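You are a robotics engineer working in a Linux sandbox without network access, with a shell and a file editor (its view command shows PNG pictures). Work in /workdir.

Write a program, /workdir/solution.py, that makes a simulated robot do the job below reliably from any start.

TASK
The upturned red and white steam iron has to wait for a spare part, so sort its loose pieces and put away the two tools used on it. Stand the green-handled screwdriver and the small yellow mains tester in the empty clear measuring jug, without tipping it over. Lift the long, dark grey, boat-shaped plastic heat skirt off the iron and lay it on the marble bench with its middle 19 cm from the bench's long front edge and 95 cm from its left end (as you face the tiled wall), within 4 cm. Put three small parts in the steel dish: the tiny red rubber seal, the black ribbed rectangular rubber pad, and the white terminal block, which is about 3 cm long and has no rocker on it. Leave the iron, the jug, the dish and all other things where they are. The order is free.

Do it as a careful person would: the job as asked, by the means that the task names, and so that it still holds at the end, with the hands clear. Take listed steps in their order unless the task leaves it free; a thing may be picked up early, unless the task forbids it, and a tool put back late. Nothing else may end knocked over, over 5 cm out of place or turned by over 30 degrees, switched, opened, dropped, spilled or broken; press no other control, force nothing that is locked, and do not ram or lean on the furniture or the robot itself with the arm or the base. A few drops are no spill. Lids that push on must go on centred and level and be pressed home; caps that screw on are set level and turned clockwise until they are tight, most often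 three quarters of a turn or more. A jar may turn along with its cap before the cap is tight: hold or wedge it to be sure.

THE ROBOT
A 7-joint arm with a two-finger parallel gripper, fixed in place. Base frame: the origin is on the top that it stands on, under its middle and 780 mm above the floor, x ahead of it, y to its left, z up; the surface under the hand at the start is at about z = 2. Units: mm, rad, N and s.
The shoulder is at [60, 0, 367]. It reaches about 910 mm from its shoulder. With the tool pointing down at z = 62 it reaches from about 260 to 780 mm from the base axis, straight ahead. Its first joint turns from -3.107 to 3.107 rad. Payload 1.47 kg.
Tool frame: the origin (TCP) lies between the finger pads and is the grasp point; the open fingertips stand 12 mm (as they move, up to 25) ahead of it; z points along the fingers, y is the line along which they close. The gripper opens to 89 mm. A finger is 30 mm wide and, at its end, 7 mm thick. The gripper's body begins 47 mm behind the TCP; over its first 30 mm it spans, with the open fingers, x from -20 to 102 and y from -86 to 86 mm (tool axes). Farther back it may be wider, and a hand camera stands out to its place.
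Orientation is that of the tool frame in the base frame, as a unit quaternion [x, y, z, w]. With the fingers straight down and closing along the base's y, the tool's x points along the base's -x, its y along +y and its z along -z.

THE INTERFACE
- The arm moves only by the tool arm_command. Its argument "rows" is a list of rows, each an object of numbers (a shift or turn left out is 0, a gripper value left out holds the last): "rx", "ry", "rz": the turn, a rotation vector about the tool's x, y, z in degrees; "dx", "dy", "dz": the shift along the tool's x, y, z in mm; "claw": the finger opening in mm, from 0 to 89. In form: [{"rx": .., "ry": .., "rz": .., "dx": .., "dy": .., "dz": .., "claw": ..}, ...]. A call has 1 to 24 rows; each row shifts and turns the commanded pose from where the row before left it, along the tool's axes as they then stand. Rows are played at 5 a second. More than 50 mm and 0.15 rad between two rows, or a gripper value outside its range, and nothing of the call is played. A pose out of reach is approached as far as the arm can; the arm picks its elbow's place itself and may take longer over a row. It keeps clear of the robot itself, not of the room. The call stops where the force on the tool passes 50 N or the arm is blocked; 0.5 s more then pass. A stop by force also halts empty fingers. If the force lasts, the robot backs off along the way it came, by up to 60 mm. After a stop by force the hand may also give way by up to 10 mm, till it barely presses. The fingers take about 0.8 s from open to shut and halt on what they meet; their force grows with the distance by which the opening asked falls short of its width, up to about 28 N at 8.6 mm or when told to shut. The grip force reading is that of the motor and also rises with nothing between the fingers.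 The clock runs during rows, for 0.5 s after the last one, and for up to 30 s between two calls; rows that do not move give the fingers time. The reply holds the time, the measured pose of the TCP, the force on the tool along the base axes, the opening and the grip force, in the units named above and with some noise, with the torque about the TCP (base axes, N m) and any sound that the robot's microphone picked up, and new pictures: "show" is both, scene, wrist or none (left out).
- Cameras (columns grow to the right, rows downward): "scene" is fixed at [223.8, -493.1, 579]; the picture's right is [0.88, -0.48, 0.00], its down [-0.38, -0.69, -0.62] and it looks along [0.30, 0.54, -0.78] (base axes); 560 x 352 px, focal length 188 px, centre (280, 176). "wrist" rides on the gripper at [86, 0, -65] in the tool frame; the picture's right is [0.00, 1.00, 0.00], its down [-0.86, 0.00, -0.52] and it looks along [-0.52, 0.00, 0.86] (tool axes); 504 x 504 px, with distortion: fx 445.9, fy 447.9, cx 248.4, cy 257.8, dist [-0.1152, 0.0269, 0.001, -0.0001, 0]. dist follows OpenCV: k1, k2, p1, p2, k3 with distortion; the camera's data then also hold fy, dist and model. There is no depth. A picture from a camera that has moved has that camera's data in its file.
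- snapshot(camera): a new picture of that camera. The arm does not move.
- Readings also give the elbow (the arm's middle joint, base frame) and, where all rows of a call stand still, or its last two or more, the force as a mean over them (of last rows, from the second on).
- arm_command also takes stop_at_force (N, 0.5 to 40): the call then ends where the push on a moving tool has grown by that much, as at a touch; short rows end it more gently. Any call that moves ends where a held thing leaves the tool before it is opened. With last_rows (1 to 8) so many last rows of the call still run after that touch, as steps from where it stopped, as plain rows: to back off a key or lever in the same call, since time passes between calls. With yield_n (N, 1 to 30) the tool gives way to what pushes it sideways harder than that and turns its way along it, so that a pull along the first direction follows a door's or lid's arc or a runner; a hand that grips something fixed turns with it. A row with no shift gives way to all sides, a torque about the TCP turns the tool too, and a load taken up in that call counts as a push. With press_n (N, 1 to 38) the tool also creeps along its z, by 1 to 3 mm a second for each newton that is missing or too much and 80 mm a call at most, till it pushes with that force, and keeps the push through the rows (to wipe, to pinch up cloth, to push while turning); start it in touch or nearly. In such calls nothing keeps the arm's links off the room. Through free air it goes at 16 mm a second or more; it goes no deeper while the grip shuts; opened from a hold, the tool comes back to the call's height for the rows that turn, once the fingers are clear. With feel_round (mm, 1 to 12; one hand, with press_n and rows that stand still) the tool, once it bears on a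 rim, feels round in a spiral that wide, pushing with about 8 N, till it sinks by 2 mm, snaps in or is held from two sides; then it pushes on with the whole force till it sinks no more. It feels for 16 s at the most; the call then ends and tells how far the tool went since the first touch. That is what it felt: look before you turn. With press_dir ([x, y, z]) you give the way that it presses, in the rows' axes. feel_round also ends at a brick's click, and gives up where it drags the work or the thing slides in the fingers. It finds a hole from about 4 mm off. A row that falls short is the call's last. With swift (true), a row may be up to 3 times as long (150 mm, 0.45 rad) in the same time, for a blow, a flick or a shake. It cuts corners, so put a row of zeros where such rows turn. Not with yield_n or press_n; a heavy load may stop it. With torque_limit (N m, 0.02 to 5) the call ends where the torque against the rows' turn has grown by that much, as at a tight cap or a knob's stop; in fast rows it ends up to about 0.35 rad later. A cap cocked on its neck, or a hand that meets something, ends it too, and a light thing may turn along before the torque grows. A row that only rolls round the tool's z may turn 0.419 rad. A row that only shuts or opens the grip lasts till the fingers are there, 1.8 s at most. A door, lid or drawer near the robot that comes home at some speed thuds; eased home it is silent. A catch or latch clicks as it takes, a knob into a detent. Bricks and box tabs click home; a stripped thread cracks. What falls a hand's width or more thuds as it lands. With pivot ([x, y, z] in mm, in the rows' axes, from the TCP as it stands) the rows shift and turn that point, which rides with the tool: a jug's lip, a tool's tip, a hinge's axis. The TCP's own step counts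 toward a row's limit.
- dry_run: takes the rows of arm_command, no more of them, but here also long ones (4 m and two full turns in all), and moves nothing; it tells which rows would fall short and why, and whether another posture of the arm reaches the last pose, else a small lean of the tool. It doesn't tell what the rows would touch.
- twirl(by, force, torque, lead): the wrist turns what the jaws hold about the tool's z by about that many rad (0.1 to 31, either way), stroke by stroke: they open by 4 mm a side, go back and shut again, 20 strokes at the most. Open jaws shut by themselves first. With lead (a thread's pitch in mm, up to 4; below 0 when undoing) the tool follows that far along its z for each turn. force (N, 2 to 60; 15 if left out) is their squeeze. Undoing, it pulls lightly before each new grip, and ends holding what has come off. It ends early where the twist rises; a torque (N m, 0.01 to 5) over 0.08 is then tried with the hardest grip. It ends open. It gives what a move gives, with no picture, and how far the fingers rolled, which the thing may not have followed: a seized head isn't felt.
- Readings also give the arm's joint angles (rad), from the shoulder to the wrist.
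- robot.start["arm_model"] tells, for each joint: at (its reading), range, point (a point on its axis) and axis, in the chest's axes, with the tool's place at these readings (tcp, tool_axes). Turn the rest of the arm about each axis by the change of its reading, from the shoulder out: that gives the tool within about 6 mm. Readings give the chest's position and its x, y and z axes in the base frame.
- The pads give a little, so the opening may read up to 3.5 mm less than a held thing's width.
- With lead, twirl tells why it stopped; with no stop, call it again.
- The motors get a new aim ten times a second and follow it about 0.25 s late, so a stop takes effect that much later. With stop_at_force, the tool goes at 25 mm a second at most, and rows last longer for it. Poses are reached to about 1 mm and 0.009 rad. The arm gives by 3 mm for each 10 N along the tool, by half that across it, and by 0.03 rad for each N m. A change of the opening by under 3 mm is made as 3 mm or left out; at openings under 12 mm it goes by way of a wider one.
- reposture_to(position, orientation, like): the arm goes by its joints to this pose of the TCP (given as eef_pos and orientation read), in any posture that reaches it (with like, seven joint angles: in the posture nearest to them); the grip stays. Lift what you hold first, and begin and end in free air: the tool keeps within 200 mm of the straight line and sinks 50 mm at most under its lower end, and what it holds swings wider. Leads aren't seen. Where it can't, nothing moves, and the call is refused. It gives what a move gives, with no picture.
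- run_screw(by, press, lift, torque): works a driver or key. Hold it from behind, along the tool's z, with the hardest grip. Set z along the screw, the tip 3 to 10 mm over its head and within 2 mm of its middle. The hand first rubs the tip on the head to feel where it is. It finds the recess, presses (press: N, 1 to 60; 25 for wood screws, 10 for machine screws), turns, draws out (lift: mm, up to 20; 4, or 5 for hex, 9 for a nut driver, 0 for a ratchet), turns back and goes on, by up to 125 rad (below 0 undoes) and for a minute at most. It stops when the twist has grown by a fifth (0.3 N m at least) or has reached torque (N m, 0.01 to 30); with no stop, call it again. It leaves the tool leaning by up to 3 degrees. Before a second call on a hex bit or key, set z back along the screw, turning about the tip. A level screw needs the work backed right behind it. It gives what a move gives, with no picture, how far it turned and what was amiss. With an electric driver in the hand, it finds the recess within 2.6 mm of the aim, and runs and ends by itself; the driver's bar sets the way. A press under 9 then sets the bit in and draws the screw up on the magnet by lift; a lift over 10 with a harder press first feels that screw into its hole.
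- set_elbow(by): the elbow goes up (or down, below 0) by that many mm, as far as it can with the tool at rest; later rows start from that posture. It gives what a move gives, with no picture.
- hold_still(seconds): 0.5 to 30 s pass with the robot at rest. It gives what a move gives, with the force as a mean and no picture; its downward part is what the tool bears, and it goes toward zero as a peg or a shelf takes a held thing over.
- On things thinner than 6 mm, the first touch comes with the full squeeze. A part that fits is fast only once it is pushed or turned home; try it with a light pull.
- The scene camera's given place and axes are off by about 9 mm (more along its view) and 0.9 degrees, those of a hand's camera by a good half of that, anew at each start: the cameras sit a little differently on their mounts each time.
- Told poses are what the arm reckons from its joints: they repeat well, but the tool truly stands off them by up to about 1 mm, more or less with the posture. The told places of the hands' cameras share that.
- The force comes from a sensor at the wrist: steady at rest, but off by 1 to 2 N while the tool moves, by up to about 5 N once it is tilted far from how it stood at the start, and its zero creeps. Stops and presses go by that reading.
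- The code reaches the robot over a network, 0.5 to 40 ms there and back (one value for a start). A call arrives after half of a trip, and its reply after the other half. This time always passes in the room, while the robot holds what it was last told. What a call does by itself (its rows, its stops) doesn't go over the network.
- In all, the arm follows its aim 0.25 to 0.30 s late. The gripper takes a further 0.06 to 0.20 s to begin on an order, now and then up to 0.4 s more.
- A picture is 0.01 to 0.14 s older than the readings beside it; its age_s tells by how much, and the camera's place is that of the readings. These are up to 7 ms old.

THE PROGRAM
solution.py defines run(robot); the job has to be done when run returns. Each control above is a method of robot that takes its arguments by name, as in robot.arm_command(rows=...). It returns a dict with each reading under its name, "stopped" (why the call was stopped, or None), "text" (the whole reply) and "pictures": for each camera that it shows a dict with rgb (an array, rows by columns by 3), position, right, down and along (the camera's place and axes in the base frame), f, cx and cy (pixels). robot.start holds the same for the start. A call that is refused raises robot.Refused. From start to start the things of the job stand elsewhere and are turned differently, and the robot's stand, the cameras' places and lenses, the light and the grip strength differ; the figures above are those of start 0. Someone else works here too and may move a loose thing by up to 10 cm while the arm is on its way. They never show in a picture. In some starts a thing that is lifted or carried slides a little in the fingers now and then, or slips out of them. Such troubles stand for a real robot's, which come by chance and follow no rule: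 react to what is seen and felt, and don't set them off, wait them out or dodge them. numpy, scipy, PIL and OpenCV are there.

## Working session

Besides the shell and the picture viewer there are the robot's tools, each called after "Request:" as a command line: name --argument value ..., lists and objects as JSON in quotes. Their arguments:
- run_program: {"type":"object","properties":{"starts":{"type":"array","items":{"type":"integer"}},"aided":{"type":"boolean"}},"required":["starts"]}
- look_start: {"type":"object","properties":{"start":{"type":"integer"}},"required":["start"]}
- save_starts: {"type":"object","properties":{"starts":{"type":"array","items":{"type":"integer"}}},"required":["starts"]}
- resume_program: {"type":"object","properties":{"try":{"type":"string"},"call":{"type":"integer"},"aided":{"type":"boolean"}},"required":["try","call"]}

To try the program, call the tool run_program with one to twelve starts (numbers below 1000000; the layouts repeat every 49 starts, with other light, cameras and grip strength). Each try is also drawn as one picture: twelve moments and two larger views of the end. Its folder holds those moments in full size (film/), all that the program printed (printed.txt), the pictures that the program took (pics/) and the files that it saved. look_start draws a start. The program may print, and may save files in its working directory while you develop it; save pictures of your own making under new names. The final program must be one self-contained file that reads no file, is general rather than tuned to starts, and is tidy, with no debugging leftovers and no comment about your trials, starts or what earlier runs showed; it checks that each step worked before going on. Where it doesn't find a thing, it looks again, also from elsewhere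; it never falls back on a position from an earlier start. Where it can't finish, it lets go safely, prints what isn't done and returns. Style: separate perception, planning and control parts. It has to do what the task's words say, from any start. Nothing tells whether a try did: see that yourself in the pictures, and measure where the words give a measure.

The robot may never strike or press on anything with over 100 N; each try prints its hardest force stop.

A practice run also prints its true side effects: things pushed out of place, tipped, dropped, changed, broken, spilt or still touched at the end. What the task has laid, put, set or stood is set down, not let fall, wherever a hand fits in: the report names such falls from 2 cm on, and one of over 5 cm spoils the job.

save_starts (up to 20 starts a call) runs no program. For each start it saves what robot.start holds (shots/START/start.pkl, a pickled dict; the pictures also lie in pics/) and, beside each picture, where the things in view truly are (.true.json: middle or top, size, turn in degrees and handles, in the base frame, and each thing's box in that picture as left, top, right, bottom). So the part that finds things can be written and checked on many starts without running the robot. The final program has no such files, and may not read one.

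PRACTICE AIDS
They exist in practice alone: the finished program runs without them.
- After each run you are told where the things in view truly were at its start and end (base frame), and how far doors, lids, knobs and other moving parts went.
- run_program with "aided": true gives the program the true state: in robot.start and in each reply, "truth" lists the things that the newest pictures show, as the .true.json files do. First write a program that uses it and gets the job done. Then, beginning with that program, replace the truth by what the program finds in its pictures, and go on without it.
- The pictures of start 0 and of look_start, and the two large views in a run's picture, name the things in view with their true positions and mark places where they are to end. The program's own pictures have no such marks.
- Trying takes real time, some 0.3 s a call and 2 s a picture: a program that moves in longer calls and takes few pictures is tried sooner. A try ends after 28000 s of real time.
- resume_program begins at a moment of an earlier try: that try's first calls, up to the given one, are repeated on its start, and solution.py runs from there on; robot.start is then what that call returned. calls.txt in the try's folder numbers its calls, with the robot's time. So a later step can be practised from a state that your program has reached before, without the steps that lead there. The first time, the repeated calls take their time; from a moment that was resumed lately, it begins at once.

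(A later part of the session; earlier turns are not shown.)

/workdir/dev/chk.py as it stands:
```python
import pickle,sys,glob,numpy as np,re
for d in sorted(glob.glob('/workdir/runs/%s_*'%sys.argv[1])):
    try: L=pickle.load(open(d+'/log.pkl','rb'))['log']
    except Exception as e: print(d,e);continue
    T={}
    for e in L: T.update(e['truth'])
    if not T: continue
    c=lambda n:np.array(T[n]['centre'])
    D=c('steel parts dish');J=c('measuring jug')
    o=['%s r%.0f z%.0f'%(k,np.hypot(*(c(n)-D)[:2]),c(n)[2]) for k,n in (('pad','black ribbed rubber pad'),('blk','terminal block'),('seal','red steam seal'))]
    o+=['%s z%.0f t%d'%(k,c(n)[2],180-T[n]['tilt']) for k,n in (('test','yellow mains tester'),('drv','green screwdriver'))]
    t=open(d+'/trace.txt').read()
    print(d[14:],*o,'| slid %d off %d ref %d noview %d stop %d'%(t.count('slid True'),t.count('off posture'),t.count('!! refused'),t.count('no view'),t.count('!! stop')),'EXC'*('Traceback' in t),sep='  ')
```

Request:
run_program --starts '[215,216,221,223,224,227,230,235]' --aided true

```text
start 215: the program ran to its end; ended at 393 s after 244 calls; force stops 0; side effects: none; picture: runs/031_start215/film.png
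truly, at the start (base frame, mm): green screwdriver middle [363.0, 89.0, 17.0], turned 45.0 degrees; measuring jug middle [579.0, -331.0, 75.0], turned -45.0 degrees; yellow mains tester middle [463.0, -209.0, 9.0], turned -45.0 degrees; iron heat skirt middle [648.0, 175.0, 161.0], turned 102.0 degrees; bench front strip top [323.0, -313.0, 0.0], turned -45.0 degrees; red steam seal middle [623.0, -152.0, 6.0], turned -127.0 degrees; steel parts dish middle [382.0, -57.0, 23.0], turned -45.0 degrees; black ribbed rubber pad middle [498.0, -472.0, 6.0], turned -41.0 degrees; terminal block middle [550.0, -83.0, 8.0], turned 108.0 degrees
truly, at the end (base frame, mm): green screwdriver middle [580.0, -315.0, 105.0], turned -57.0 degrees; measuring jug middle [579.0, -331.0, 75.0], turned -45.0 degrees; yellow mains tester middle [570.0, -354.0, 70.0], turned -180.0 degrees; iron heat skirt middle [293.0, -204.0, 13.0], turned 129.0 degrees; bench front strip top [323.0, -313.0, 0.0], turned -45.0 degrees; steel parts dish middle [382.0, -57.0, 23.0], turned -45.0 degrees; black ribbed rubber pad middle [403.0, -63.0, 22.0], turned 90.0 degrees; terminal block middle [353.0, -31.0, 22.0], turned 89.0 degrees; black rag middle [777.0, -247.0, 19.0], its own corners [[651.0, -139.0, 5.0], [821.0, -417.0, 5.0], [905.0, -331.0, 5.0], [750.0, -73.0, 29.0]], 57% lying open; iron soleplate middle [599.0, -16.0, 35.0], turned -168.0 degrees; small screw middle [780.0, -106.0, 29.0], turned -95.0 degrees
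truly, parts that move: steel terminal screw turns from 0 (shut) to 1080 (open) degrees: 0 at the start, 0 to 0 on the way, 0 at the end; large fibre router back antenna turns from 18 (shut) to 95 (open) degrees: 17.7 at the start, 17.7 to 17.7 on the way, 17.7 at the end; round modem antenna turns from 85 (shut) to 95 (open) degrees: 85.1 at the start, 85.1 to 85.1 on the way, 85.1 at the end; bit case lid turns from 0 (shut) to 165 (open) degrees: -0 at the start, -0 to -0 on the way, -0 at the end; skirt's neutral contact slides from 0 (shut) to 2 (open) mm: -0 at the start, -0 to -0 on the way, -0 at the end; skirt's live contact slides from 0 (shut) to 2 (open) mm: -0 at the start, -0 to -0 on the way, -0 at the end; top right small parts cabinet drawer slides from 0 (shut) to 125 (open) mm: 0 at the start, 0 to 0 on the way, 0 at the end; large fibre router power button slides from 0 (shut) to 2 (open) mm: -0 at the start, -0 to -0 on the way, -0 at the end
393 All is put away. cpu 90

start 216: the program ran to its end; ended at 368 s after 237 calls; force stops 0; side effects: none; picture: runs/031_start216/film.png
truly, at the start (base frame, mm): green screwdriver middle [443.0, 70.0, 17.0], turned 90.0 degrees; measuring jug middle [893.0, -75.0, 75.0], turned 0.0 degrees; yellow mains tester middle [725.0, -71.0, 9.0], turned 0.0 degrees; iron heat skirt middle [584.0, 332.0, 161.0], turned 147.0 degrees; bench front strip top [700.0, -243.0, 0.0], turned 0.0 degrees; red steam seal middle [794.0, 41.0, 6.0], turned 179.0 degrees; steel parts dish middle [560.0, -20.0, 23.0], turned 0.0 degrees; black ribbed rubber pad middle [730.0, -239.0, 6.0], turned 56.0 degrees; terminal block middle [744.0, 81.0, 8.0], turned -108.0 degrees; iron heel cover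 middle [593.0, 192.0, 34.0], turned -22.0 degrees; small screw middle [504.0, 194.0, 29.0], turned -150.0 degrees; bit case lid middle [450.0, 229.0, 39.0], turned to -0.0 degrees (shut 0.0, open 165.0); screwdriver bit case middle [442.0, 226.0, 30.0], turned 27.0 degrees; iron soleplate middle [685.0, 163.0, 35.0], turned -123.0 degrees
truly, at the end (base frame, mm): green screwdriver middle [892.0, -80.0, 105.0], turned -124.0 degrees; measuring jug middle [894.0, -75.0, 75.0], turned -1.0 degrees; yellow mains tester middle [907.0, -62.0, 69.0], turned -72.0 degrees; iron heat skirt middle [602.0, -185.0, 13.0], turned 174.0 degrees; bench front strip top [700.0, -243.0, 0.0], turned 0.0 degrees; steel parts dish middle [560.0, -20.0, 23.0], turned 0.0 degrees; black ribbed rubber pad middle [584.0, -21.0, 22.0], turned 90.0 degrees; terminal block middle [540.0, -2.0, 22.0], turned 0.0 degrees; skirt's live contact middle [693.0, -175.0, 5.0], slid to -0.0 (shut 0.0, open 2.0); black rag middle [975.0, 126.0, 19.0], its own corners [[810.0, 112.0, 5.0], [1125.0, 36.0, 5.0], [1124.0, 156.0, 5.0], [832.0, 229.0, 29.0]], 56% lying open; iron soleplate middle [685.0, 163.0, 35.0], turned -123.0 degrees
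truly, parts that move: bit case lid turns from 0 (shut) to 165 (open) degrees: -0 at the start, -0 to -0 on the way, -0 at the end; skirt's neutral contact slides from 0 (shut) to 2 (open) mm: -0 at the start, -0 to -0 on the way, -0 at the end; skirt's live contact slides from 0 (shut) to 2 (open) mm: -0 at the start, -0 to -0 on the way, -0 at the end; round modem antenna turns from 85 (shut) to 95 (open) degrees: 85.1 at the start, 85.1 to 85.1 on the way, 85.1 at the end; large fibre router back antenna turns from 18 (shut) to 95 (open) degrees: 17.7 at the start, 17.7 to 17.7 on the way, 17.7 at the end; pliers handle turns from 0 (shut) to 32 (open) degrees: 0 at the start, 0 to 0 on the way, 0 at the end; steel terminal screw turns from 0 (shut) to 1080 (open) degrees: 0 at the start, 0 to 0 on the way, 0 at the end; large fibre router front antenna turns from 4 (shut) to 95 (open) degrees: 4.4 at the start, 4.4 to 4.4 on the way, 4.4 at the end
60 the fingers did not close on the black rubber pad, but to 0 mm | 368 All is put away. cpu 72

start 221: the program ran to its end; ended at 380 s after 244 calls; force stops 0; side effects: none; picture: runs/031_start221/film.png
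truly, at the start (base frame, mm): green screwdriver middle [443.0, 70.0, 17.0], turned 90.0 degrees; measuring jug middle [893.0, -75.0, 75.0], turned 0.0 degrees; yellow mains tester middle [725.0, -71.0, 9.0], turned 0.0 degrees; iron heat skirt middle [584.0, 332.0, 161.0], turned 147.0 degrees; bench front strip top [700.0, -243.0, 0.0], turned 0.0 degrees; red steam seal middle [783.0, -71.0, 6.0], turned 60.0 degrees; steel parts dish middle [560.0, -20.0, 23.0], turned 0.0 degrees; black ribbed rubber pad middle [618.0, -251.0, 6.0], turned 77.0 degrees; terminal block middle [716.0, 104.0, 8.0], turned 114.0 degrees; bit case lid middle [450.0, 229.0, 39.0], turned to -0.0 degrees (shut 0.0, open 165.0); large fibre router front antenna middle [179.0, 264.0, 58.0], turned to 4.4 degrees (shut 4.0, open 95.0); screwdriver bit case middle [442.0, 226.0, 30.0], turned 27.0 degrees; large fibre router middle [254.0, 335.0, 51.0], turned 50.0 degrees; small screw middle [504.0, 194.0, 29.0], turned -150.0 degrees; large fibre router back antenna middle [420.0, 424.0, 90.0], turned to 17.7 degrees (shut 18.0, open 95.0); skirt's neutral contact middle [649.0, 266.0, 153.0], slid to -0.0 (shut 0.0, open 2.0)
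truly, at the end (base frame, mm): green screwdriver middle [886.0, -63.0, 105.0], turned -12.0 degrees; measuring jug middle [893.0, -75.0, 75.0], turned 0.0 degrees; yellow mains tester middle [907.0, -88.0, 69.0], turned -120.0 degrees; iron heat skirt middle [601.0, -186.0, 13.0], turned 173.0 degrees; bench front strip top [700.0, -243.0, 0.0], turned 0.0 degrees; steel parts dish middle [560.0, -20.0, 23.0], turned 0.0 degrees; black ribbed rubber pad middle [583.0, -22.0, 22.0], turned 90.0 degrees; terminal block middle [529.0, 5.0, 22.0], turned 90.0 degrees; skirt's live contact middle [693.0, -177.0, 5.0], slid to -0.0 (shut 0.0, open 2.0); black rag middle [975.0, 126.0, 19.0], its own corners [[810.0, 112.0, 5.0], [1125.0, 36.0, 5.0], [1124.0, 156.0, 5.0], [832.0, 229.0, 29.0]], 56% lying open; iron soleplate middle [685.0, 163.0, 35.0], turned -123.0 degrees
truly, parts that move: bit case lid turns from 0 (shut) to 165 (open) degrees: -0 at the start, -0 to -0 on the way, -0 at the end; large fibre router front antenna turns from 4 (shut) to 95 (open) degrees: 4.4 at the start, 4.4 to 4.4 on the way, 4.4 at the end; large fibre router back antenna turns from 18 (shut) to 95 (open) degrees: 17.7 at the start, 17.7 to 17.7 on the way, 17.7 at the end; skirt's neutral contact slides from 0 (shut) to 2 (open) mm: -0 at the start, -0 to -0 on the way, -0 at the end; skirt's live contact slides from 0 (shut) to 2 (open) mm: -0 at the start, -0 to -0 on the way, -0 at the end; round modem antenna turns from 85 (shut) to 95 (open) degrees: 85.1 at the start, 85.1 to 85.1 on the way, 85.1 at the end; pliers handle turns from 0 (shut) to 32 (open) degrees: 0 at the start, 0 to 0 on the way, 0 at the end; steel terminal screw turns from 0 (shut) to 1080 (open) degrees: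 0 at the start, 0 to 0 on the way, 0 at the end
61 the fingers met something over the black rubber pad | 380 All is put away. cpu 71

start 223: the program ran to its end; ended at 801 s after 584 calls; force stops 0; side effects: none; picture: runs/031_start223/film.png
truly, at the start (base frame, mm): green screwdriver middle [363.0, 89.0, 17.0], turned 45.0 degrees; measuring jug middle [579.0, -331.0, 75.0], turned -45.0 degrees; yellow mains tester middle [463.0, -209.0, 9.0], turned -45.0 degrees; iron heat skirt middle [648.0, 175.0, 161.0], turned 102.0 degrees; bench front strip top [323.0, -313.0, 0.0], turned -45.0 degrees; red steam seal middle [486.0, 9.0, 6.0], turned 6.0 degrees; steel parts dish middle [382.0, -57.0, 23.0], turned -45.0 degrees; black ribbed rubber pad middle [412.0, -482.0, 6.0], turned -166.0 degrees; terminal block middle [517.0, -111.0, 8.0], turned -160.0 degrees
truly, at the end (base frame, mm): green screwdriver middle [581.0, -316.0, 105.0], turned -57.0 degrees; measuring jug middle [579.0, -331.0, 75.0], turned -45.0 degrees; yellow mains tester middle [568.0, -352.0, 69.0], turned -180.0 degrees; iron heat skirt middle [290.0, -199.0, 13.0], turned 129.0 degrees; bench front strip top [323.0, -313.0, 0.0], turned -45.0 degrees; steel parts dish middle [382.0, -57.0, 23.0], turned -45.0 degrees; black ribbed rubber pad middle [402.0, -56.0, 22.0], turned -90.0 degrees; terminal block middle [359.0, -73.0, 22.0], turned -180.0 degrees; skirt's live contact middle [361.0, -256.0, 5.0], slid to -0.0 (shut 0.0, open 2.0); black rag middle [778.0, -247.0, 19.0], its own corners [[652.0, -140.0, 5.0], [821.0, -417.0, 5.0], [905.0, -331.0, 5.0], [750.0, -73.0, 29.0]], 56% lying open; iron soleplate middle [599.0, -16.0, 35.0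], turned -168.0 degrees; small screw middle [780.0, -106.0, 29.0], turned -95.0 degrees
truly, parts that move: large fibre router back antenna turns from 18 (shut) to 95 (open) degrees: 17.7 at the start, 17.7 to 17.7 on the way, 17.7 at the end; round modem antenna turns from 85 (shut) to 95 (open) degrees: 85.1 at the start, 85.1 to 85.1 on the way, 85.1 at the end; bit case lid turns from 0 (shut) to 165 (open) degrees: -0 at the start, -0 to -0 on the way, -0 at the end; skirt's neutral contact slides from 0 (shut) to 2 (open) mm: -0 at the start, -0 to -0 on the way, -0 at the end; skirt's live contact slides from 0 (shut) to 2 (open) mm: -0 at the start, -0 to -0 on the way, -0 at the end; steel terminal screw turns from 0 (shut) to 1080 (open) degrees: 0 at the start, 0 to 0 on the way, 0 at the end; large fibre router power button slides from 0 (shut) to 2 (open) mm: -0 at the start, -0 to -0 on the way, -0 at the end; large fibre router front antenna turns from 4 (shut) to 95 (open) degrees: 4.4 at the start, 4.4 to 4.4 on the way, 4.4 at the end
246 the red rubber seal is no longer where it was | 370 the red rubber seal is not seen in its place | 462 the red rubber seal was not found | 564 the red rubber seal was not found | 801 All is put away. cpu 158

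start 224: the program ran to its end; ended at 423 s after 269 calls; force stops 0; side effects: none; picture: runs/031_start224/film.png
truly, at the start (base frame, mm): green screwdriver middle [363.0, 89.0, 17.0], turned 45.0 degrees; measuring jug middle [579.0, -331.0, 75.0], turned -45.0 degrees; yellow mains tester middle [463.0, -209.0, 9.0], turned -45.0 degrees; iron heat skirt middle [648.0, 175.0, 161.0], turned 102.0 degrees; bench front strip top [323.0, -313.0, 0.0], turned -45.0 degrees; red steam seal middle [607.0, -243.0, 6.0], turned 156.0 degrees; steel parts dish middle [308.0, -13.0, 23.0], turned 47.0 degrees; black ribbed rubber pad middle [525.0, -418.0, 6.0], turned -40.0 degrees; terminal block middle [560.0, -85.0, 8.0], turned -89.0 degrees
truly, at the end (base frame, mm): green screwdriver middle [581.0, -326.0, 105.0], turned -123.0 degrees; measuring jug middle [579.0, -331.0, 75.0], turned -45.0 degrees; yellow mains tester middle [599.0, -301.0, 71.0], turned -59.0 degrees; iron heat skirt middle [292.0, -200.0, 13.0], turned 129.0 degrees; bench front strip top [323.0, -313.0, 0.0], turned -45.0 degrees; steel parts dish middle [307.0, -13.0, 23.0], turned 47.0 degrees; black ribbed rubber pad middle [313.0, -3.0, 22.0], turned 119.0 degrees; terminal block middle [285.0, -32.0, 22.0], turned -150.0 degrees; black rag middle [778.0, -247.0, 19.0], its own corners [[652.0, -140.0, 5.0], [821.0, -417.0, 5.0], [905.0, -331.0, 5.0], [750.0, -73.0, 29.0]], 56% lying open; iron soleplate middle [599.0, -16.0, 35.0], turned -168.0 degrees; small screw middle [780.0, -106.0, 29.0], turned -95.0 degrees
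truly, parts that move: brass terminal screw turns from 0 (shut) to 1080 (open) degrees: 360 at the start, 360 to 360 on the way, 360 at the end; large fibre router back antenna turns from 18 (shut) to 95 (open) degrees: 17.7 at the start, 17.7 to 17.7 on the way, 17.7 at the end; bit case lid turns from 0 (shut) to 165 (open) degrees: -0 at the start, -0 to -0 on the way, -0 at the end; skirt's neutral contact slides from 0 (shut) to 2 (open) mm: -0 at the start, -0 to -0 on the way, -0 at the end; skirt's live contact slides from 0 (shut) to 2 (open) mm: -0 at the start, -0 to -0 on the way, -0 at the end; round modem antenna turns from 85 (shut) to 95 (open) degrees: 85.1 at the start, 85.1 to 85.1 on the way, 85.1 at the end; steel terminal screw turns from 0 (shut) to 1080 (open) degrees: 0 at the start, 0 to 0 on the way, 0 at the end; large fibre router power button slides from 0 (shut) to 2 (open) mm: -0 at the start, -0 to -0 on the way, -0 at the end
80 the fingers met something over the black rubber pad | 423 All is put away. cpu 97

start 227: the program ran to its end; ended at 376 s after 239 calls; force stops 0; side effects: none; picture: runs/031_start227/film.png
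truly, at the start (base frame, mm): green screwdriver middle [363.0, 90.0, 17.0], turned 45.0 degrees; measuring jug middle [579.0, -331.0, 75.0], turned -45.0 degrees; yellow mains tester middle [463.0, -209.0, 9.0], turned -45.0 degrees; iron heat skirt middle [648.0, 175.0, 161.0], turned 102.0 degrees; bench front strip top [323.0, -313.0, 0.0], turned -45.0 degrees; red steam seal middle [511.0, -84.0, 6.0], turned -32.0 degrees; steel parts dish middle [380.0, -91.0, 23.0], turned -42.0 degrees; black ribbed rubber pad middle [528.0, -473.0, 6.0], turned -136.0 degrees; terminal block middle [589.0, -105.0, 8.0], turned -61.0 degrees; bit case lid middle [480.0, 197.0, 39.0], turned to -0.0 degrees (shut 0.0, open 165.0); screwdriver bit case middle [472.0, 201.0, 30.0], turned -18.0 degrees; skirt's neutral contact middle [647.0, 83.0, 153.0], slid to -0.0 (shut 0.0, open 2.0); large fibre router front antenna middle [313.0, 414.0, 58.0], turned to 4.4 degrees (shut 4.0, open 95.0); small screw middle [494.0, 135.0, 29.0], turned 165.0 degrees; large fibre router middle [416.0, 412.0, 51.0], turned 5.0 degrees
truly, at the end (base frame, mm): green screwdriver middle [582.0, -317.0, 105.0], turned -57.0 degrees; measuring jug middle [579.0, -331.0, 75.0], turned -45.0 degrees; yellow mains tester middle [569.0, -354.0, 70.0], turned 180.0 degrees; iron heat skirt middle [293.0, -207.0, 13.0], turned -38.0 degrees; bench front strip top [323.0, -313.0, 0.0], turned -45.0 degrees; steel parts dish middle [380.0, -91.0, 23.0], turned -42.0 degrees; black ribbed rubber pad middle [399.0, -91.0, 22.0], turned -90.0 degrees; black rag middle [778.0, -246.0, 19.0], its own corners [[652.0, -140.0, 5.0], [821.0, -416.0, 5.0], [905.0, -331.0, 5.0], [750.0, -72.0, 29.0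]], 56% lying open; iron soleplate middle [599.0, -15.0, 35.0], turned -168.0 degrees; small screw middle [780.0, -106.0, 29.0], turned -95.0 degrees
truly, parts that move: bit case lid turns from 0 (shut) to 165 (open) degrees: -0 at the start, -0 to -0 on the way, -0 at the end; skirt's neutral contact slides from 0 (shut) to 2 (open) mm: -0 at the start, -0 to -0 on the way, -0 at the end; large fibre router front antenna turns from 4 (shut) to 95 (open) degrees: 4.4 at the start, 4.4 to 4.4 on the way, 4.4 at the end; skirt's live contact slides from 0 (shut) to 2 (open) mm: -0 at the start, -0 to -0 on the way, -0 at the end; large fibre router back antenna turns from 18 (shut) to 95 (open) degrees: 17.7 at the start, 17.7 to 17.7 on the way, 17.7 at the end; round modem antenna turns from 85 (shut) to 95 (open) degrees: 85.1 at the start, 85.1 to 85.1 on the way, 85.1 at the end; steel terminal screw turns from 0 (shut) to 1080 (open) degrees: 0 at the start, 0 to 0 on the way, 0 at the end; top right small parts cabinet drawer slides from 0 (shut) to 125 (open) mm: 0 at the start, 0 to 0 on the way, 0 at the end
376 All is put away. cpu 90

start 230: the program ran to its end; ended at 366 s after 236 calls; force stops 0; side effects: none; picture: runs/031_start230/film.png
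truly, at the start (base frame, mm): green screwdriver middle [443.0, 70.0, 17.0], turned 90.0 degrees; measuring jug middle [893.0, -75.0, 75.0], turned 0.0 degrees; yellow mains tester middle [725.0, -71.0, 9.0], turned 0.0 degrees; iron heat skirt middle [584.0, 332.0, 161.0], turned 147.0 degrees; bench front strip top [700.0, -243.0, 0.0], turned 0.0 degrees; red steam seal middle [595.0, 81.0, 6.0], turned 14.0 degrees; steel parts dish middle [526.0, -50.0, 23.0], turned -179.0 degrees; black ribbed rubber pad middle [738.0, -249.0, 6.0], turned -43.0 degrees; terminal block middle [641.0, 18.0, 8.0], turned -151.0 degrees
truly, at the end (base frame, mm): green screwdriver middle [887.0, -63.0, 105.0], turned -13.0 degrees; measuring jug middle [893.0, -75.0, 75.0], turned 0.0 degrees; yellow mains tester middle [909.0, -90.0, 70.0], turned -120.0 degrees; iron heat skirt middle [597.0, -195.0, 13.0], turned 179.0 degrees; bench front strip top [700.0, -243.0, 0.0], turned 0.0 degrees; steel parts dish middle [526.0, -50.0, 23.0], turned -179.0 degrees; black ribbed rubber pad middle [550.0, -50.0, 22.0], turned -90.0 degrees; terminal block middle [502.0, -28.0, 22.0], turned 0.0 degrees; skirt's live contact middle [687.0, -177.0, 5.0], slid to -0.0 (shut 0.0, open 2.0); black rag middle [975.0, 126.0, 19.0], its own corners [[810.0, 112.0, 5.0], [1125.0, 36.0, 5.0], [1124.0, 156.0, 5.0], [832.0, 229.0, 29.0]], 56% lying open; iron soleplate middle [685.0, 163.0, 35.0], turned -123.0 degrees
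truly, parts that move: skirt's neutral contact slides from 0 (shut) to 2 (open) mm: -0 at the start, -0 to -0 on the way, -0 at the end; skirt's live contact slides from 0 (shut) to 2 (open) mm: -0 at the start, -0 to -0 on the way, -0 at the end; round modem antenna turns from 85 (shut) to 95 (open) degrees: 85.1 at the start, 85.1 to 85.1 on the way, 85.1 at the end; large fibre router back antenna turns from 18 (shut) to 95 (open) degrees: 17.7 at the start, 17.7 to 17.7 on the way, 17.7 at the end; bit case lid turns from 0 (shut) to 165 (open) degrees: -0 at the start, -0 to -0 on the way, -0 at the end; steel terminal screw turns from 0 (shut) to 1080 (open) degrees: 0 at the start, 0 to 0 on the way, 0 at the end; brass terminal screw turns from 0 (shut) to 1080 (open) degrees: 360 at the start, 360 to 360 on the way, 360 at the end; pliers handle turns from 0 (shut) to 32 (open) degrees: 0 at the start, 0 to 0 on the way, 0 at the end
74 the black rubber pad slipped from the fingers | 366 All is put away. cpu 73

start 235: the program ran to its end; ended at 337 s after 220 calls; force stops 0; side effects: none; picture: runs/031_start235/film.png
truly, at the start (base frame, mm): green screwdriver middle [393.0, 70.0, 17.0], turned 90.0 degrees; measuring jug middle [843.0, -75.0, 75.0], turned 0.0 degrees; yellow mains tester middle [675.0, -71.0, 9.0], turned 0.0 degrees; iron heat skirt middle [534.0, 332.0, 161.0], turned 147.0 degrees; bench front strip top [650.0, -243.0, 0.0], turned 0.0 degrees; red steam seal middle [717.0, 34.0, 6.0], turned -81.0 degrees; steel parts dish middle [510.0, -20.0, 23.0], turned 0.0 degrees; black ribbed rubber pad middle [648.0, -308.0, 6.0], turned 77.0 degrees; terminal block middle [655.0, 37.0, 8.0], turned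 1.0 degrees
truly, at the end (base frame, mm): green screwdriver middle [841.0, -81.0, 105.0], turned -123.0 degrees; measuring jug middle [843.0, -75.0, 75.0], turned 0.0 degrees; yellow mains tester middle [858.0, -61.0, 70.0], turned -59.0 degrees; iron heat skirt middle [551.0, -185.0, 13.0], turned 173.0 degrees; bench front strip top [650.0, -243.0, 0.0], turned 0.0 degrees; steel parts dish middle [510.0, -20.0, 23.0], turned 0.0 degrees; black ribbed rubber pad middle [533.0, -21.0, 22.0], turned 90.0 degrees; terminal block middle [486.0, -1.0, 22.0], turned 0.0 degrees; skirt's live contact middle [642.0, -176.0, 5.0], slid to -0.0 (shut 0.0, open 2.0); black rag middle [925.0, 126.0, 19.0], its own corners [[760.0, 112.0, 5.0], [1075.0, 36.0, 5.0], [1074.0, 156.0, 5.0], [782.0, 229.0, 29.0]], 56% lying open; iron soleplate middle [635.0, 163.0, 35.0], turned -123.0 degrees
truly, parts that move: skirt's neutral contact slides from 0 (shut) to 2 (open) mm: -0 at the start, -0 to -0 on the way, -0 at the end; skirt's live contact slides from 0 (shut) to 2 (open) mm: -0 at the start, -0 to -0 on the way, -0 at the end; round modem antenna turns from 85 (shut) to 95 (open) degrees: 85.1 at the start, 85.1 to 85.1 on the way, 85.1 at the end; large fibre router back antenna turns from 18 (shut) to 95 (open) degrees: 17.7 at the start, 17.7 to 17.7 on the way, 17.7 at the end; bit case lid turns from 0 (shut) to 165 (open) degrees: -0 at the start, -0 to -0 on the way, -0 at the end; pliers handle turns from 0 (shut) to 32 (open) degrees: 0 at the start, 0 to 0 on the way, 0 at the end; large fibre router front antenna turns from 4 (shut) to 95 (open) degrees: 4.4 at the start, 4.4 to 4.4 on the way, 4.4 at the end; brass terminal screw turns from 0 (shut) to 1080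 (open) degrees: 360 at the start, 360 to 360 on the way, 360 at the end
337 All is put away. cpu 67
```

```bash
cd /workdir/dev; python chk.py 031; awk '$1>=115 && $1<=400' ../runs/031_start223/trace.txt | grep -v "grasps 0\|steel dish\|black\|white" | cut -c1-115; echo; awk '$1>=462' ../runs/031_start223/trace.txt | grep "red" | grep -v None | cut -c1-115 | tail -22
```

```text
031_start215  pad r22 z22  blk r39 z22  seal r30 z20  test z70 t15  drv z105 t31  | slid 0 off 1 ref 0 noview 0 stop 0  
031_start216  pad r24 z22  blk r27 z22  seal r30 z20  test z69 t18  drv z105 t31  | slid 0 off 0 ref 0 noview 0 stop 0  
031_start221  pad r23 z22  blk r40 z22  seal r30 z20  test z69 t17  drv z105 t31  | slid 0 off 0 ref 0 noview 0 stop 0  
031_start223  pad r20 z22  blk r28 z22  seal r38 z23  test z69 t17  drv z105 t31  | slid 1 off 4 ref 0 noview 0 stop 0  
031_start224  pad r12 z22  blk r29 z22  seal r39 z20  test z71 t11  drv z105 t31  | slid 0 off 1 ref 0 noview 0 stop 0  
031_start227  pad r19 z22  blk r40 z22  seal r41 z20  test z70 t15  drv z105 t31  | slid 0 off 1 ref 0 noview 0 stop 0  
031_start230  pad r24 z22  blk r33 z22  seal r28 z20  test z70 t14  drv z105 t31  | slid 0 off 0 ref 0 noview 0 stop 1  
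031_start235  pad r23 z22  blk r31 z22  seal r30 z20  test z70 t15  drv z105 t31  | slid 0 off 0 ref 0 noview 0 stop 0  
  116   down p(358 -73 42) z(-0 -0 -100) x(100 0 -0) c2.1 q(-14 6 0 162 -1 12 -13) short -1.1 
  129 sight red #21 x1: (485 9 2) 161° m0.59 ERR (-1 0) 
  143   follow #22: (485 9 2) 161° m0.59 ERR (-1 0) 
  149   down p(477 -4 34) z(0 0 -100) x(50 87 0) c12.0 q(-0 18 0 140 -0 22 -60) short 0.6 
  152   slid True 
  157 sight red #23 x1: None 
  158   in dish #24 red: False 
  160   in dish #25 red: False 
  163   in dish #26 red: False 
  171 sight red #28 x2: None 
  181 leads red rubber seal: (483 4 2) -79° m0.78 ERR (-0 1) 
  184 sight red #31 x1: None 
  219 leads heat skirt: (647 177 150) 100° m0.42 ERR (-1 2) 
  219 leads red rubber seal: (481 4 2) -140° m0.45 ERR (-2 1) 
  219 leads yellow mains tester: (463 -208 9) -135° m0.46 ERR (-0 1) 
  219 leads green screwdriver: (361 91 16) -45° m0.20 ERR (-2 2) 
  219 survey done, mat (28 258) edge (-85 -85 0) -45.0 mount [ 0.7  0.2 -1.4  0.3 -0.7 -0.8] [4s]
  226 sight red #43 x1: None 
  228 sight red #44 x1: None 
  230 sight red #45 x1: (484 5 2) -120° m0.60 ERR (1 2) 
  230   grasps 3 (0, 4.0, 0.3) [10s]
  246   follow #46: None 
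  246 >> the red rubber seal is no longer where it was
  252 sight red #47 x1: None 
  254   in dish #48 red: False 
  256   in dish #49 red: False 
  258   in dish #50 red: False 
  264 sight red #52 x2: None 
  274 leads red rubber seal: (483 4 2) 10° m0.83 ERR (-0 1) 
  277 sight red #55 x1: None 
  310 leads heat skirt: (645 175 150) 100° m0.42 ERR (-3 -0) 
  310 leads red rubber seal: (482 5 2) 0° m0.52 ERR (-1 2) 
  310 leads yellow mains tester: (463 -209 9) -135° m0.45 ERR (-0 0) 
  310 leads green screwdriver: (361 91 16) -45° m0.24 ERR (-2 2) 
  310 survey done, mat (28 258) edge (-85 -85 0) -45.0 mount [ 0.7  0.2 -1.4  0.3 -0.7 -0.8] 
  318 sight red #66 x1: None 
  320 sight red #67 x1: None 
  321 sight red #68 x1: (484 4 2) 30° m0.60 ERR (1 1) 
  321   grasps 3 (0, 4.0, 0.3) [9s]
  337   follow #69: (484 4 2) 30° m0.60 ERR (1 1) 
  342   down p(477 -3 28) z(9 -5 -99) x(50 87 0) c7.3 q(-1 13 1 146 -12 16 -49) short 0.9 
  345   holds w 13.3 [9s]
  358   down p(360 -35 44) z(-0 10 -99) x(-100 -0 -0) c1.4 q(3 5 -9 161 26 16 150) short -1.1 
  365   in dish #71 red: False 
  367   in dish #72 red: False 
  370   in dish #73 red: False 
  370 >> the red rubber seal is not seen in its place
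  372 sight red #74 x1: None 
  373   in dish #75 red: False 
  375   in dish #76 red: False 
  378   in dish #77 red: False 
  385 sight red #79 x2: None 
  389 leads red rubber seal:  

  462 >> the red rubber seal was not found
  471   in dish #106 red: False 
  473   in dish #107 red: False 
  475   in dish #108 red: False 
  492 leads red rubber seal:  
  525 leads red rubber seal:  
  564 >> the red rubber seal was not found
  790   in dish #157 red: (-30 25 14) m0.89 
  792   in dish #158 red: (-30 25 14) m0.90 
```

```bash
cd /workdir; ls; ls dev dev/parts; wc -l dev/parts/*; ls runs | tail -12; cat dev/util.py; cat dev/chk.py
```

```text
dev
pics
runs
shots
solution.py
start0
trace.txt
view
dev:
build.sh
chk.py
e1.py
e10.py
e11.py
e12.py
e2.py
e3.py
e4.py
e5.py
e6.py
e7.py
e8.py
e9.py
ed.py
explib.py
fake.py
harness.py
parts
stub.py
t10.py
t11.py
t12.py
t13.py
t14.py
t15.py
t16.py
t17.py
t18.py
t19.py
t2.py
t20.py
t21.py
t22.py
t23.py
t24.py
t25.py
t26.py
t27.py
t3.py
t4.py
t5.py
t6.py
t7.py
t8.py
t9.py
t_cal.py
tr.sh
trace.py
util.py

dev/parts:
00_head.py
05_models.py
10_camera.py
20_bench.py
30_things.py
35_scene.py
40_kinematics.py
50_plan.py
60_control.py
70_job.py
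    94 dev/parts/00_head.py
   192 dev/parts/05_models.py
   195 dev/parts/10_camera.py
   151 dev/parts/20_bench.py
   248 dev/parts/30_things.py
   269 dev/parts/35_scene.py
   157 dev/parts/40_kinematics.py
   343 dev/parts/50_plan.py
    80 dev/parts/60_control.py
   473 dev/parts/70_job.py
  2202 total
029_start15
029_start17
029_start36
030_start33
031_start215
031_start216
031_start221
031_start223
031_start224
031_start227
031_start230
031_start235
import pickle, json, numpy as np, cv2
def load(s):
    return pickle.load(open(f'/workdir/shots/{s}/start.pkl','rb'))
def truth(s):
    T={}
    for c in ('scene','wrist'):
        for t in json.load(open(f'/workdir/shots/{s}/pics/000_{c}.true.json'))['things']:
            T.setdefault(t['name'],dict(t))
            if 'box' in t: T[t['name']]['box_'+c]=t['box']
    return T
def save(name,rgb):
    cv2.imwrite('/workdir/view/'+name,np.ascontiguousarray(rgb[:,:,::-1]))
def grid(ims,n):
    ims=list(ims)
    while len(ims)%n: ims.append(np.zeros_like(ims[0]))
    return np.vstack([np.hstack(ims[i:i+n]) for i in range(0,len(ims),n)])
def label(im,t):
    im=np.ascontiguousarray(im).copy(); cv2.putText(im,str(t),(5,20),0,0.7,(255,255,0),2); return im
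def bench_frame(T):
    b=T['bench front strip']; a=np.radians(b['yaw']); R=np.array([[np.cos(a),-np.sin(a)],[np.sin(a),np.cos(a)]])
    return np.array(b['top'][:2]),R,b['yaw']
def log(run):
    import glob
    return pickle.load(open(glob.glob(f'/workdir/runs/{run}*/log.pkl')[0],'rb'))
def pic(r):
    return list(r['pictures'].values())[0]
def up(im,k):
    return cv2.resize(np.ascontiguousarray(im),None,fx=k,fy=k,interpolation=cv2.INTER_CUBIC)
def parts(pat='[01]*'):
    import glob
    g={}
    src=''.join(open(f).read() for f in sorted(glob.glob('/workdir/dev/parts/'+pat+'.py')))
    import types,sys
    m=types.ModuleType('sol');sys.modules['sol']=m
    open('/tmp/sol_src.py','w').write(src)
    exec(compile(src,'/tmp/sol_src.py','exec'),m.__dict__)
    return m
def ortho(S,v,pose,xr,yr,res,z=0,ticks=20):
    xs=np.arange(xr[0],xr[1],res);ys=np.arange(yr[1],yr[0],-res);X,Y=np.meshgrid(xs,ys)
    P=pose(np.stack([X,Y,np.full_like(X,z)],-1));im=v.sample(v.rgb,P).copy()
    im=(255*(im/255.)**0.7).astype(np.uint8)
    if ticks:
      for x in range(int(np.ceil(xr[0]/ticks))*ticks,xr[1],ticks):
        for y in range(int(np.ceil(yr[0]/ticks))*ticks,yr[1],ticks):
            cv2.drawMarker(im,(int((x-xr[0])/res),int((yr[1]-y)/res)),(0,255,0) if x and y else (255,255,0),0,5)
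    return im
def true_world(S,T):
    W={}
    def P(n,z,dyaw=0):
        t=T[n];return S.Pose(np.array([*t['centre'][:2],z],float),S.turn(S.UP*(t['yaw']+dyaw)*S.DEG))
    for n,k in (('red steam seal','seal'),('terminal block','block'),('black ribbed rubber pad','pad'),('steel parts dish','dish'),('iron heat skirt','skirt')):
        if n in T: W[k]=P(n,T[n]['foot_top_z'][0])
    j=P('measuring jug',2);W['jug']=S.Pose(j([-14,0,0]),j.R)
    t=P('yellow mains tester',8.7,-90);W['tester']=S.Pose(t([-65.5,0,0]),t.R)
    t=P('green screwdriver',16.5,-90);W['driver']=S.Pose(t([-115.5,0,0]),t.R)
    b=T['bench front strip'];b=S.Pose(np.array(b['top'],float),S.turn(S.UP*b['yaw']*S.DEG));W['bench']=S.Pose(b([-1050,-130,0]),b.R)
    return W
def views_of(S,L,idx,mount=True):
    out=[]
    for i in idx:
        e=L['log'][i];p=dict(e['pic']);p['rgb']=cv2.imdecode(p['rgb'],1)
        m=S.Mount();m.error=e['mount'] if mount is True else np.array(mount)
        m.offset=S.Pose(m.error[:3]*m.SPREAD[:3],S.turn(m.error[3:]*m.SPREAD[3:]))
        out.append(S.View(p,m,e['opening']))
    return out
def survey_idx(L):
    out=[]
    for i,e in enumerate(L['log']):
        if ('survey',) not in e['ctx']: break
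        out.append(i)
    return out
def survey_views(S,L):
    idx=survey_idx(L);return views_of(S,L,idx,L['log'][idx[-1]+1]['mount'])
import pickle,sys,glob,numpy as np,re
for d in sorted(glob.glob('/workdir/runs/%s_*'%sys.argv[1])):
    try: L=pickle.load(open(d+'/log.pkl','rb'))['log']
    except Exception as e: print(d,e);continue
    T={}
    for e in L: T.update(e['truth'])
    if not T: continue
    c=lambda n:np.array(T[n]['centre'])
    D=c('steel parts dish');J=c('measuring jug')
    o=['%s r%.0f z%.0f'%(k,np.hypot(*(c(n)-D)[:2]),c(n)[2]) for k,n in (('pad','black ribbed rubber pad'),('blk','terminal block'),('seal','red steam seal'))]
    o+=['%s z%.0f t%d'%(k,c(n)[2],180-T[n]['tilt']) for k,n in (('test','yellow mains tester'),('drv','green screwdriver'))]
    t=open(d+'/trace.txt').read()
    print(d[14:],*o,'| slid %d off %d ref %d noview %d stop %d'%(t.count('slid True'),t.count('off posture'),t.count('!! refused'),t.count('no view'),t.count('!! stop')),'EXC'*('Traceback' in t),sep='  ')
```

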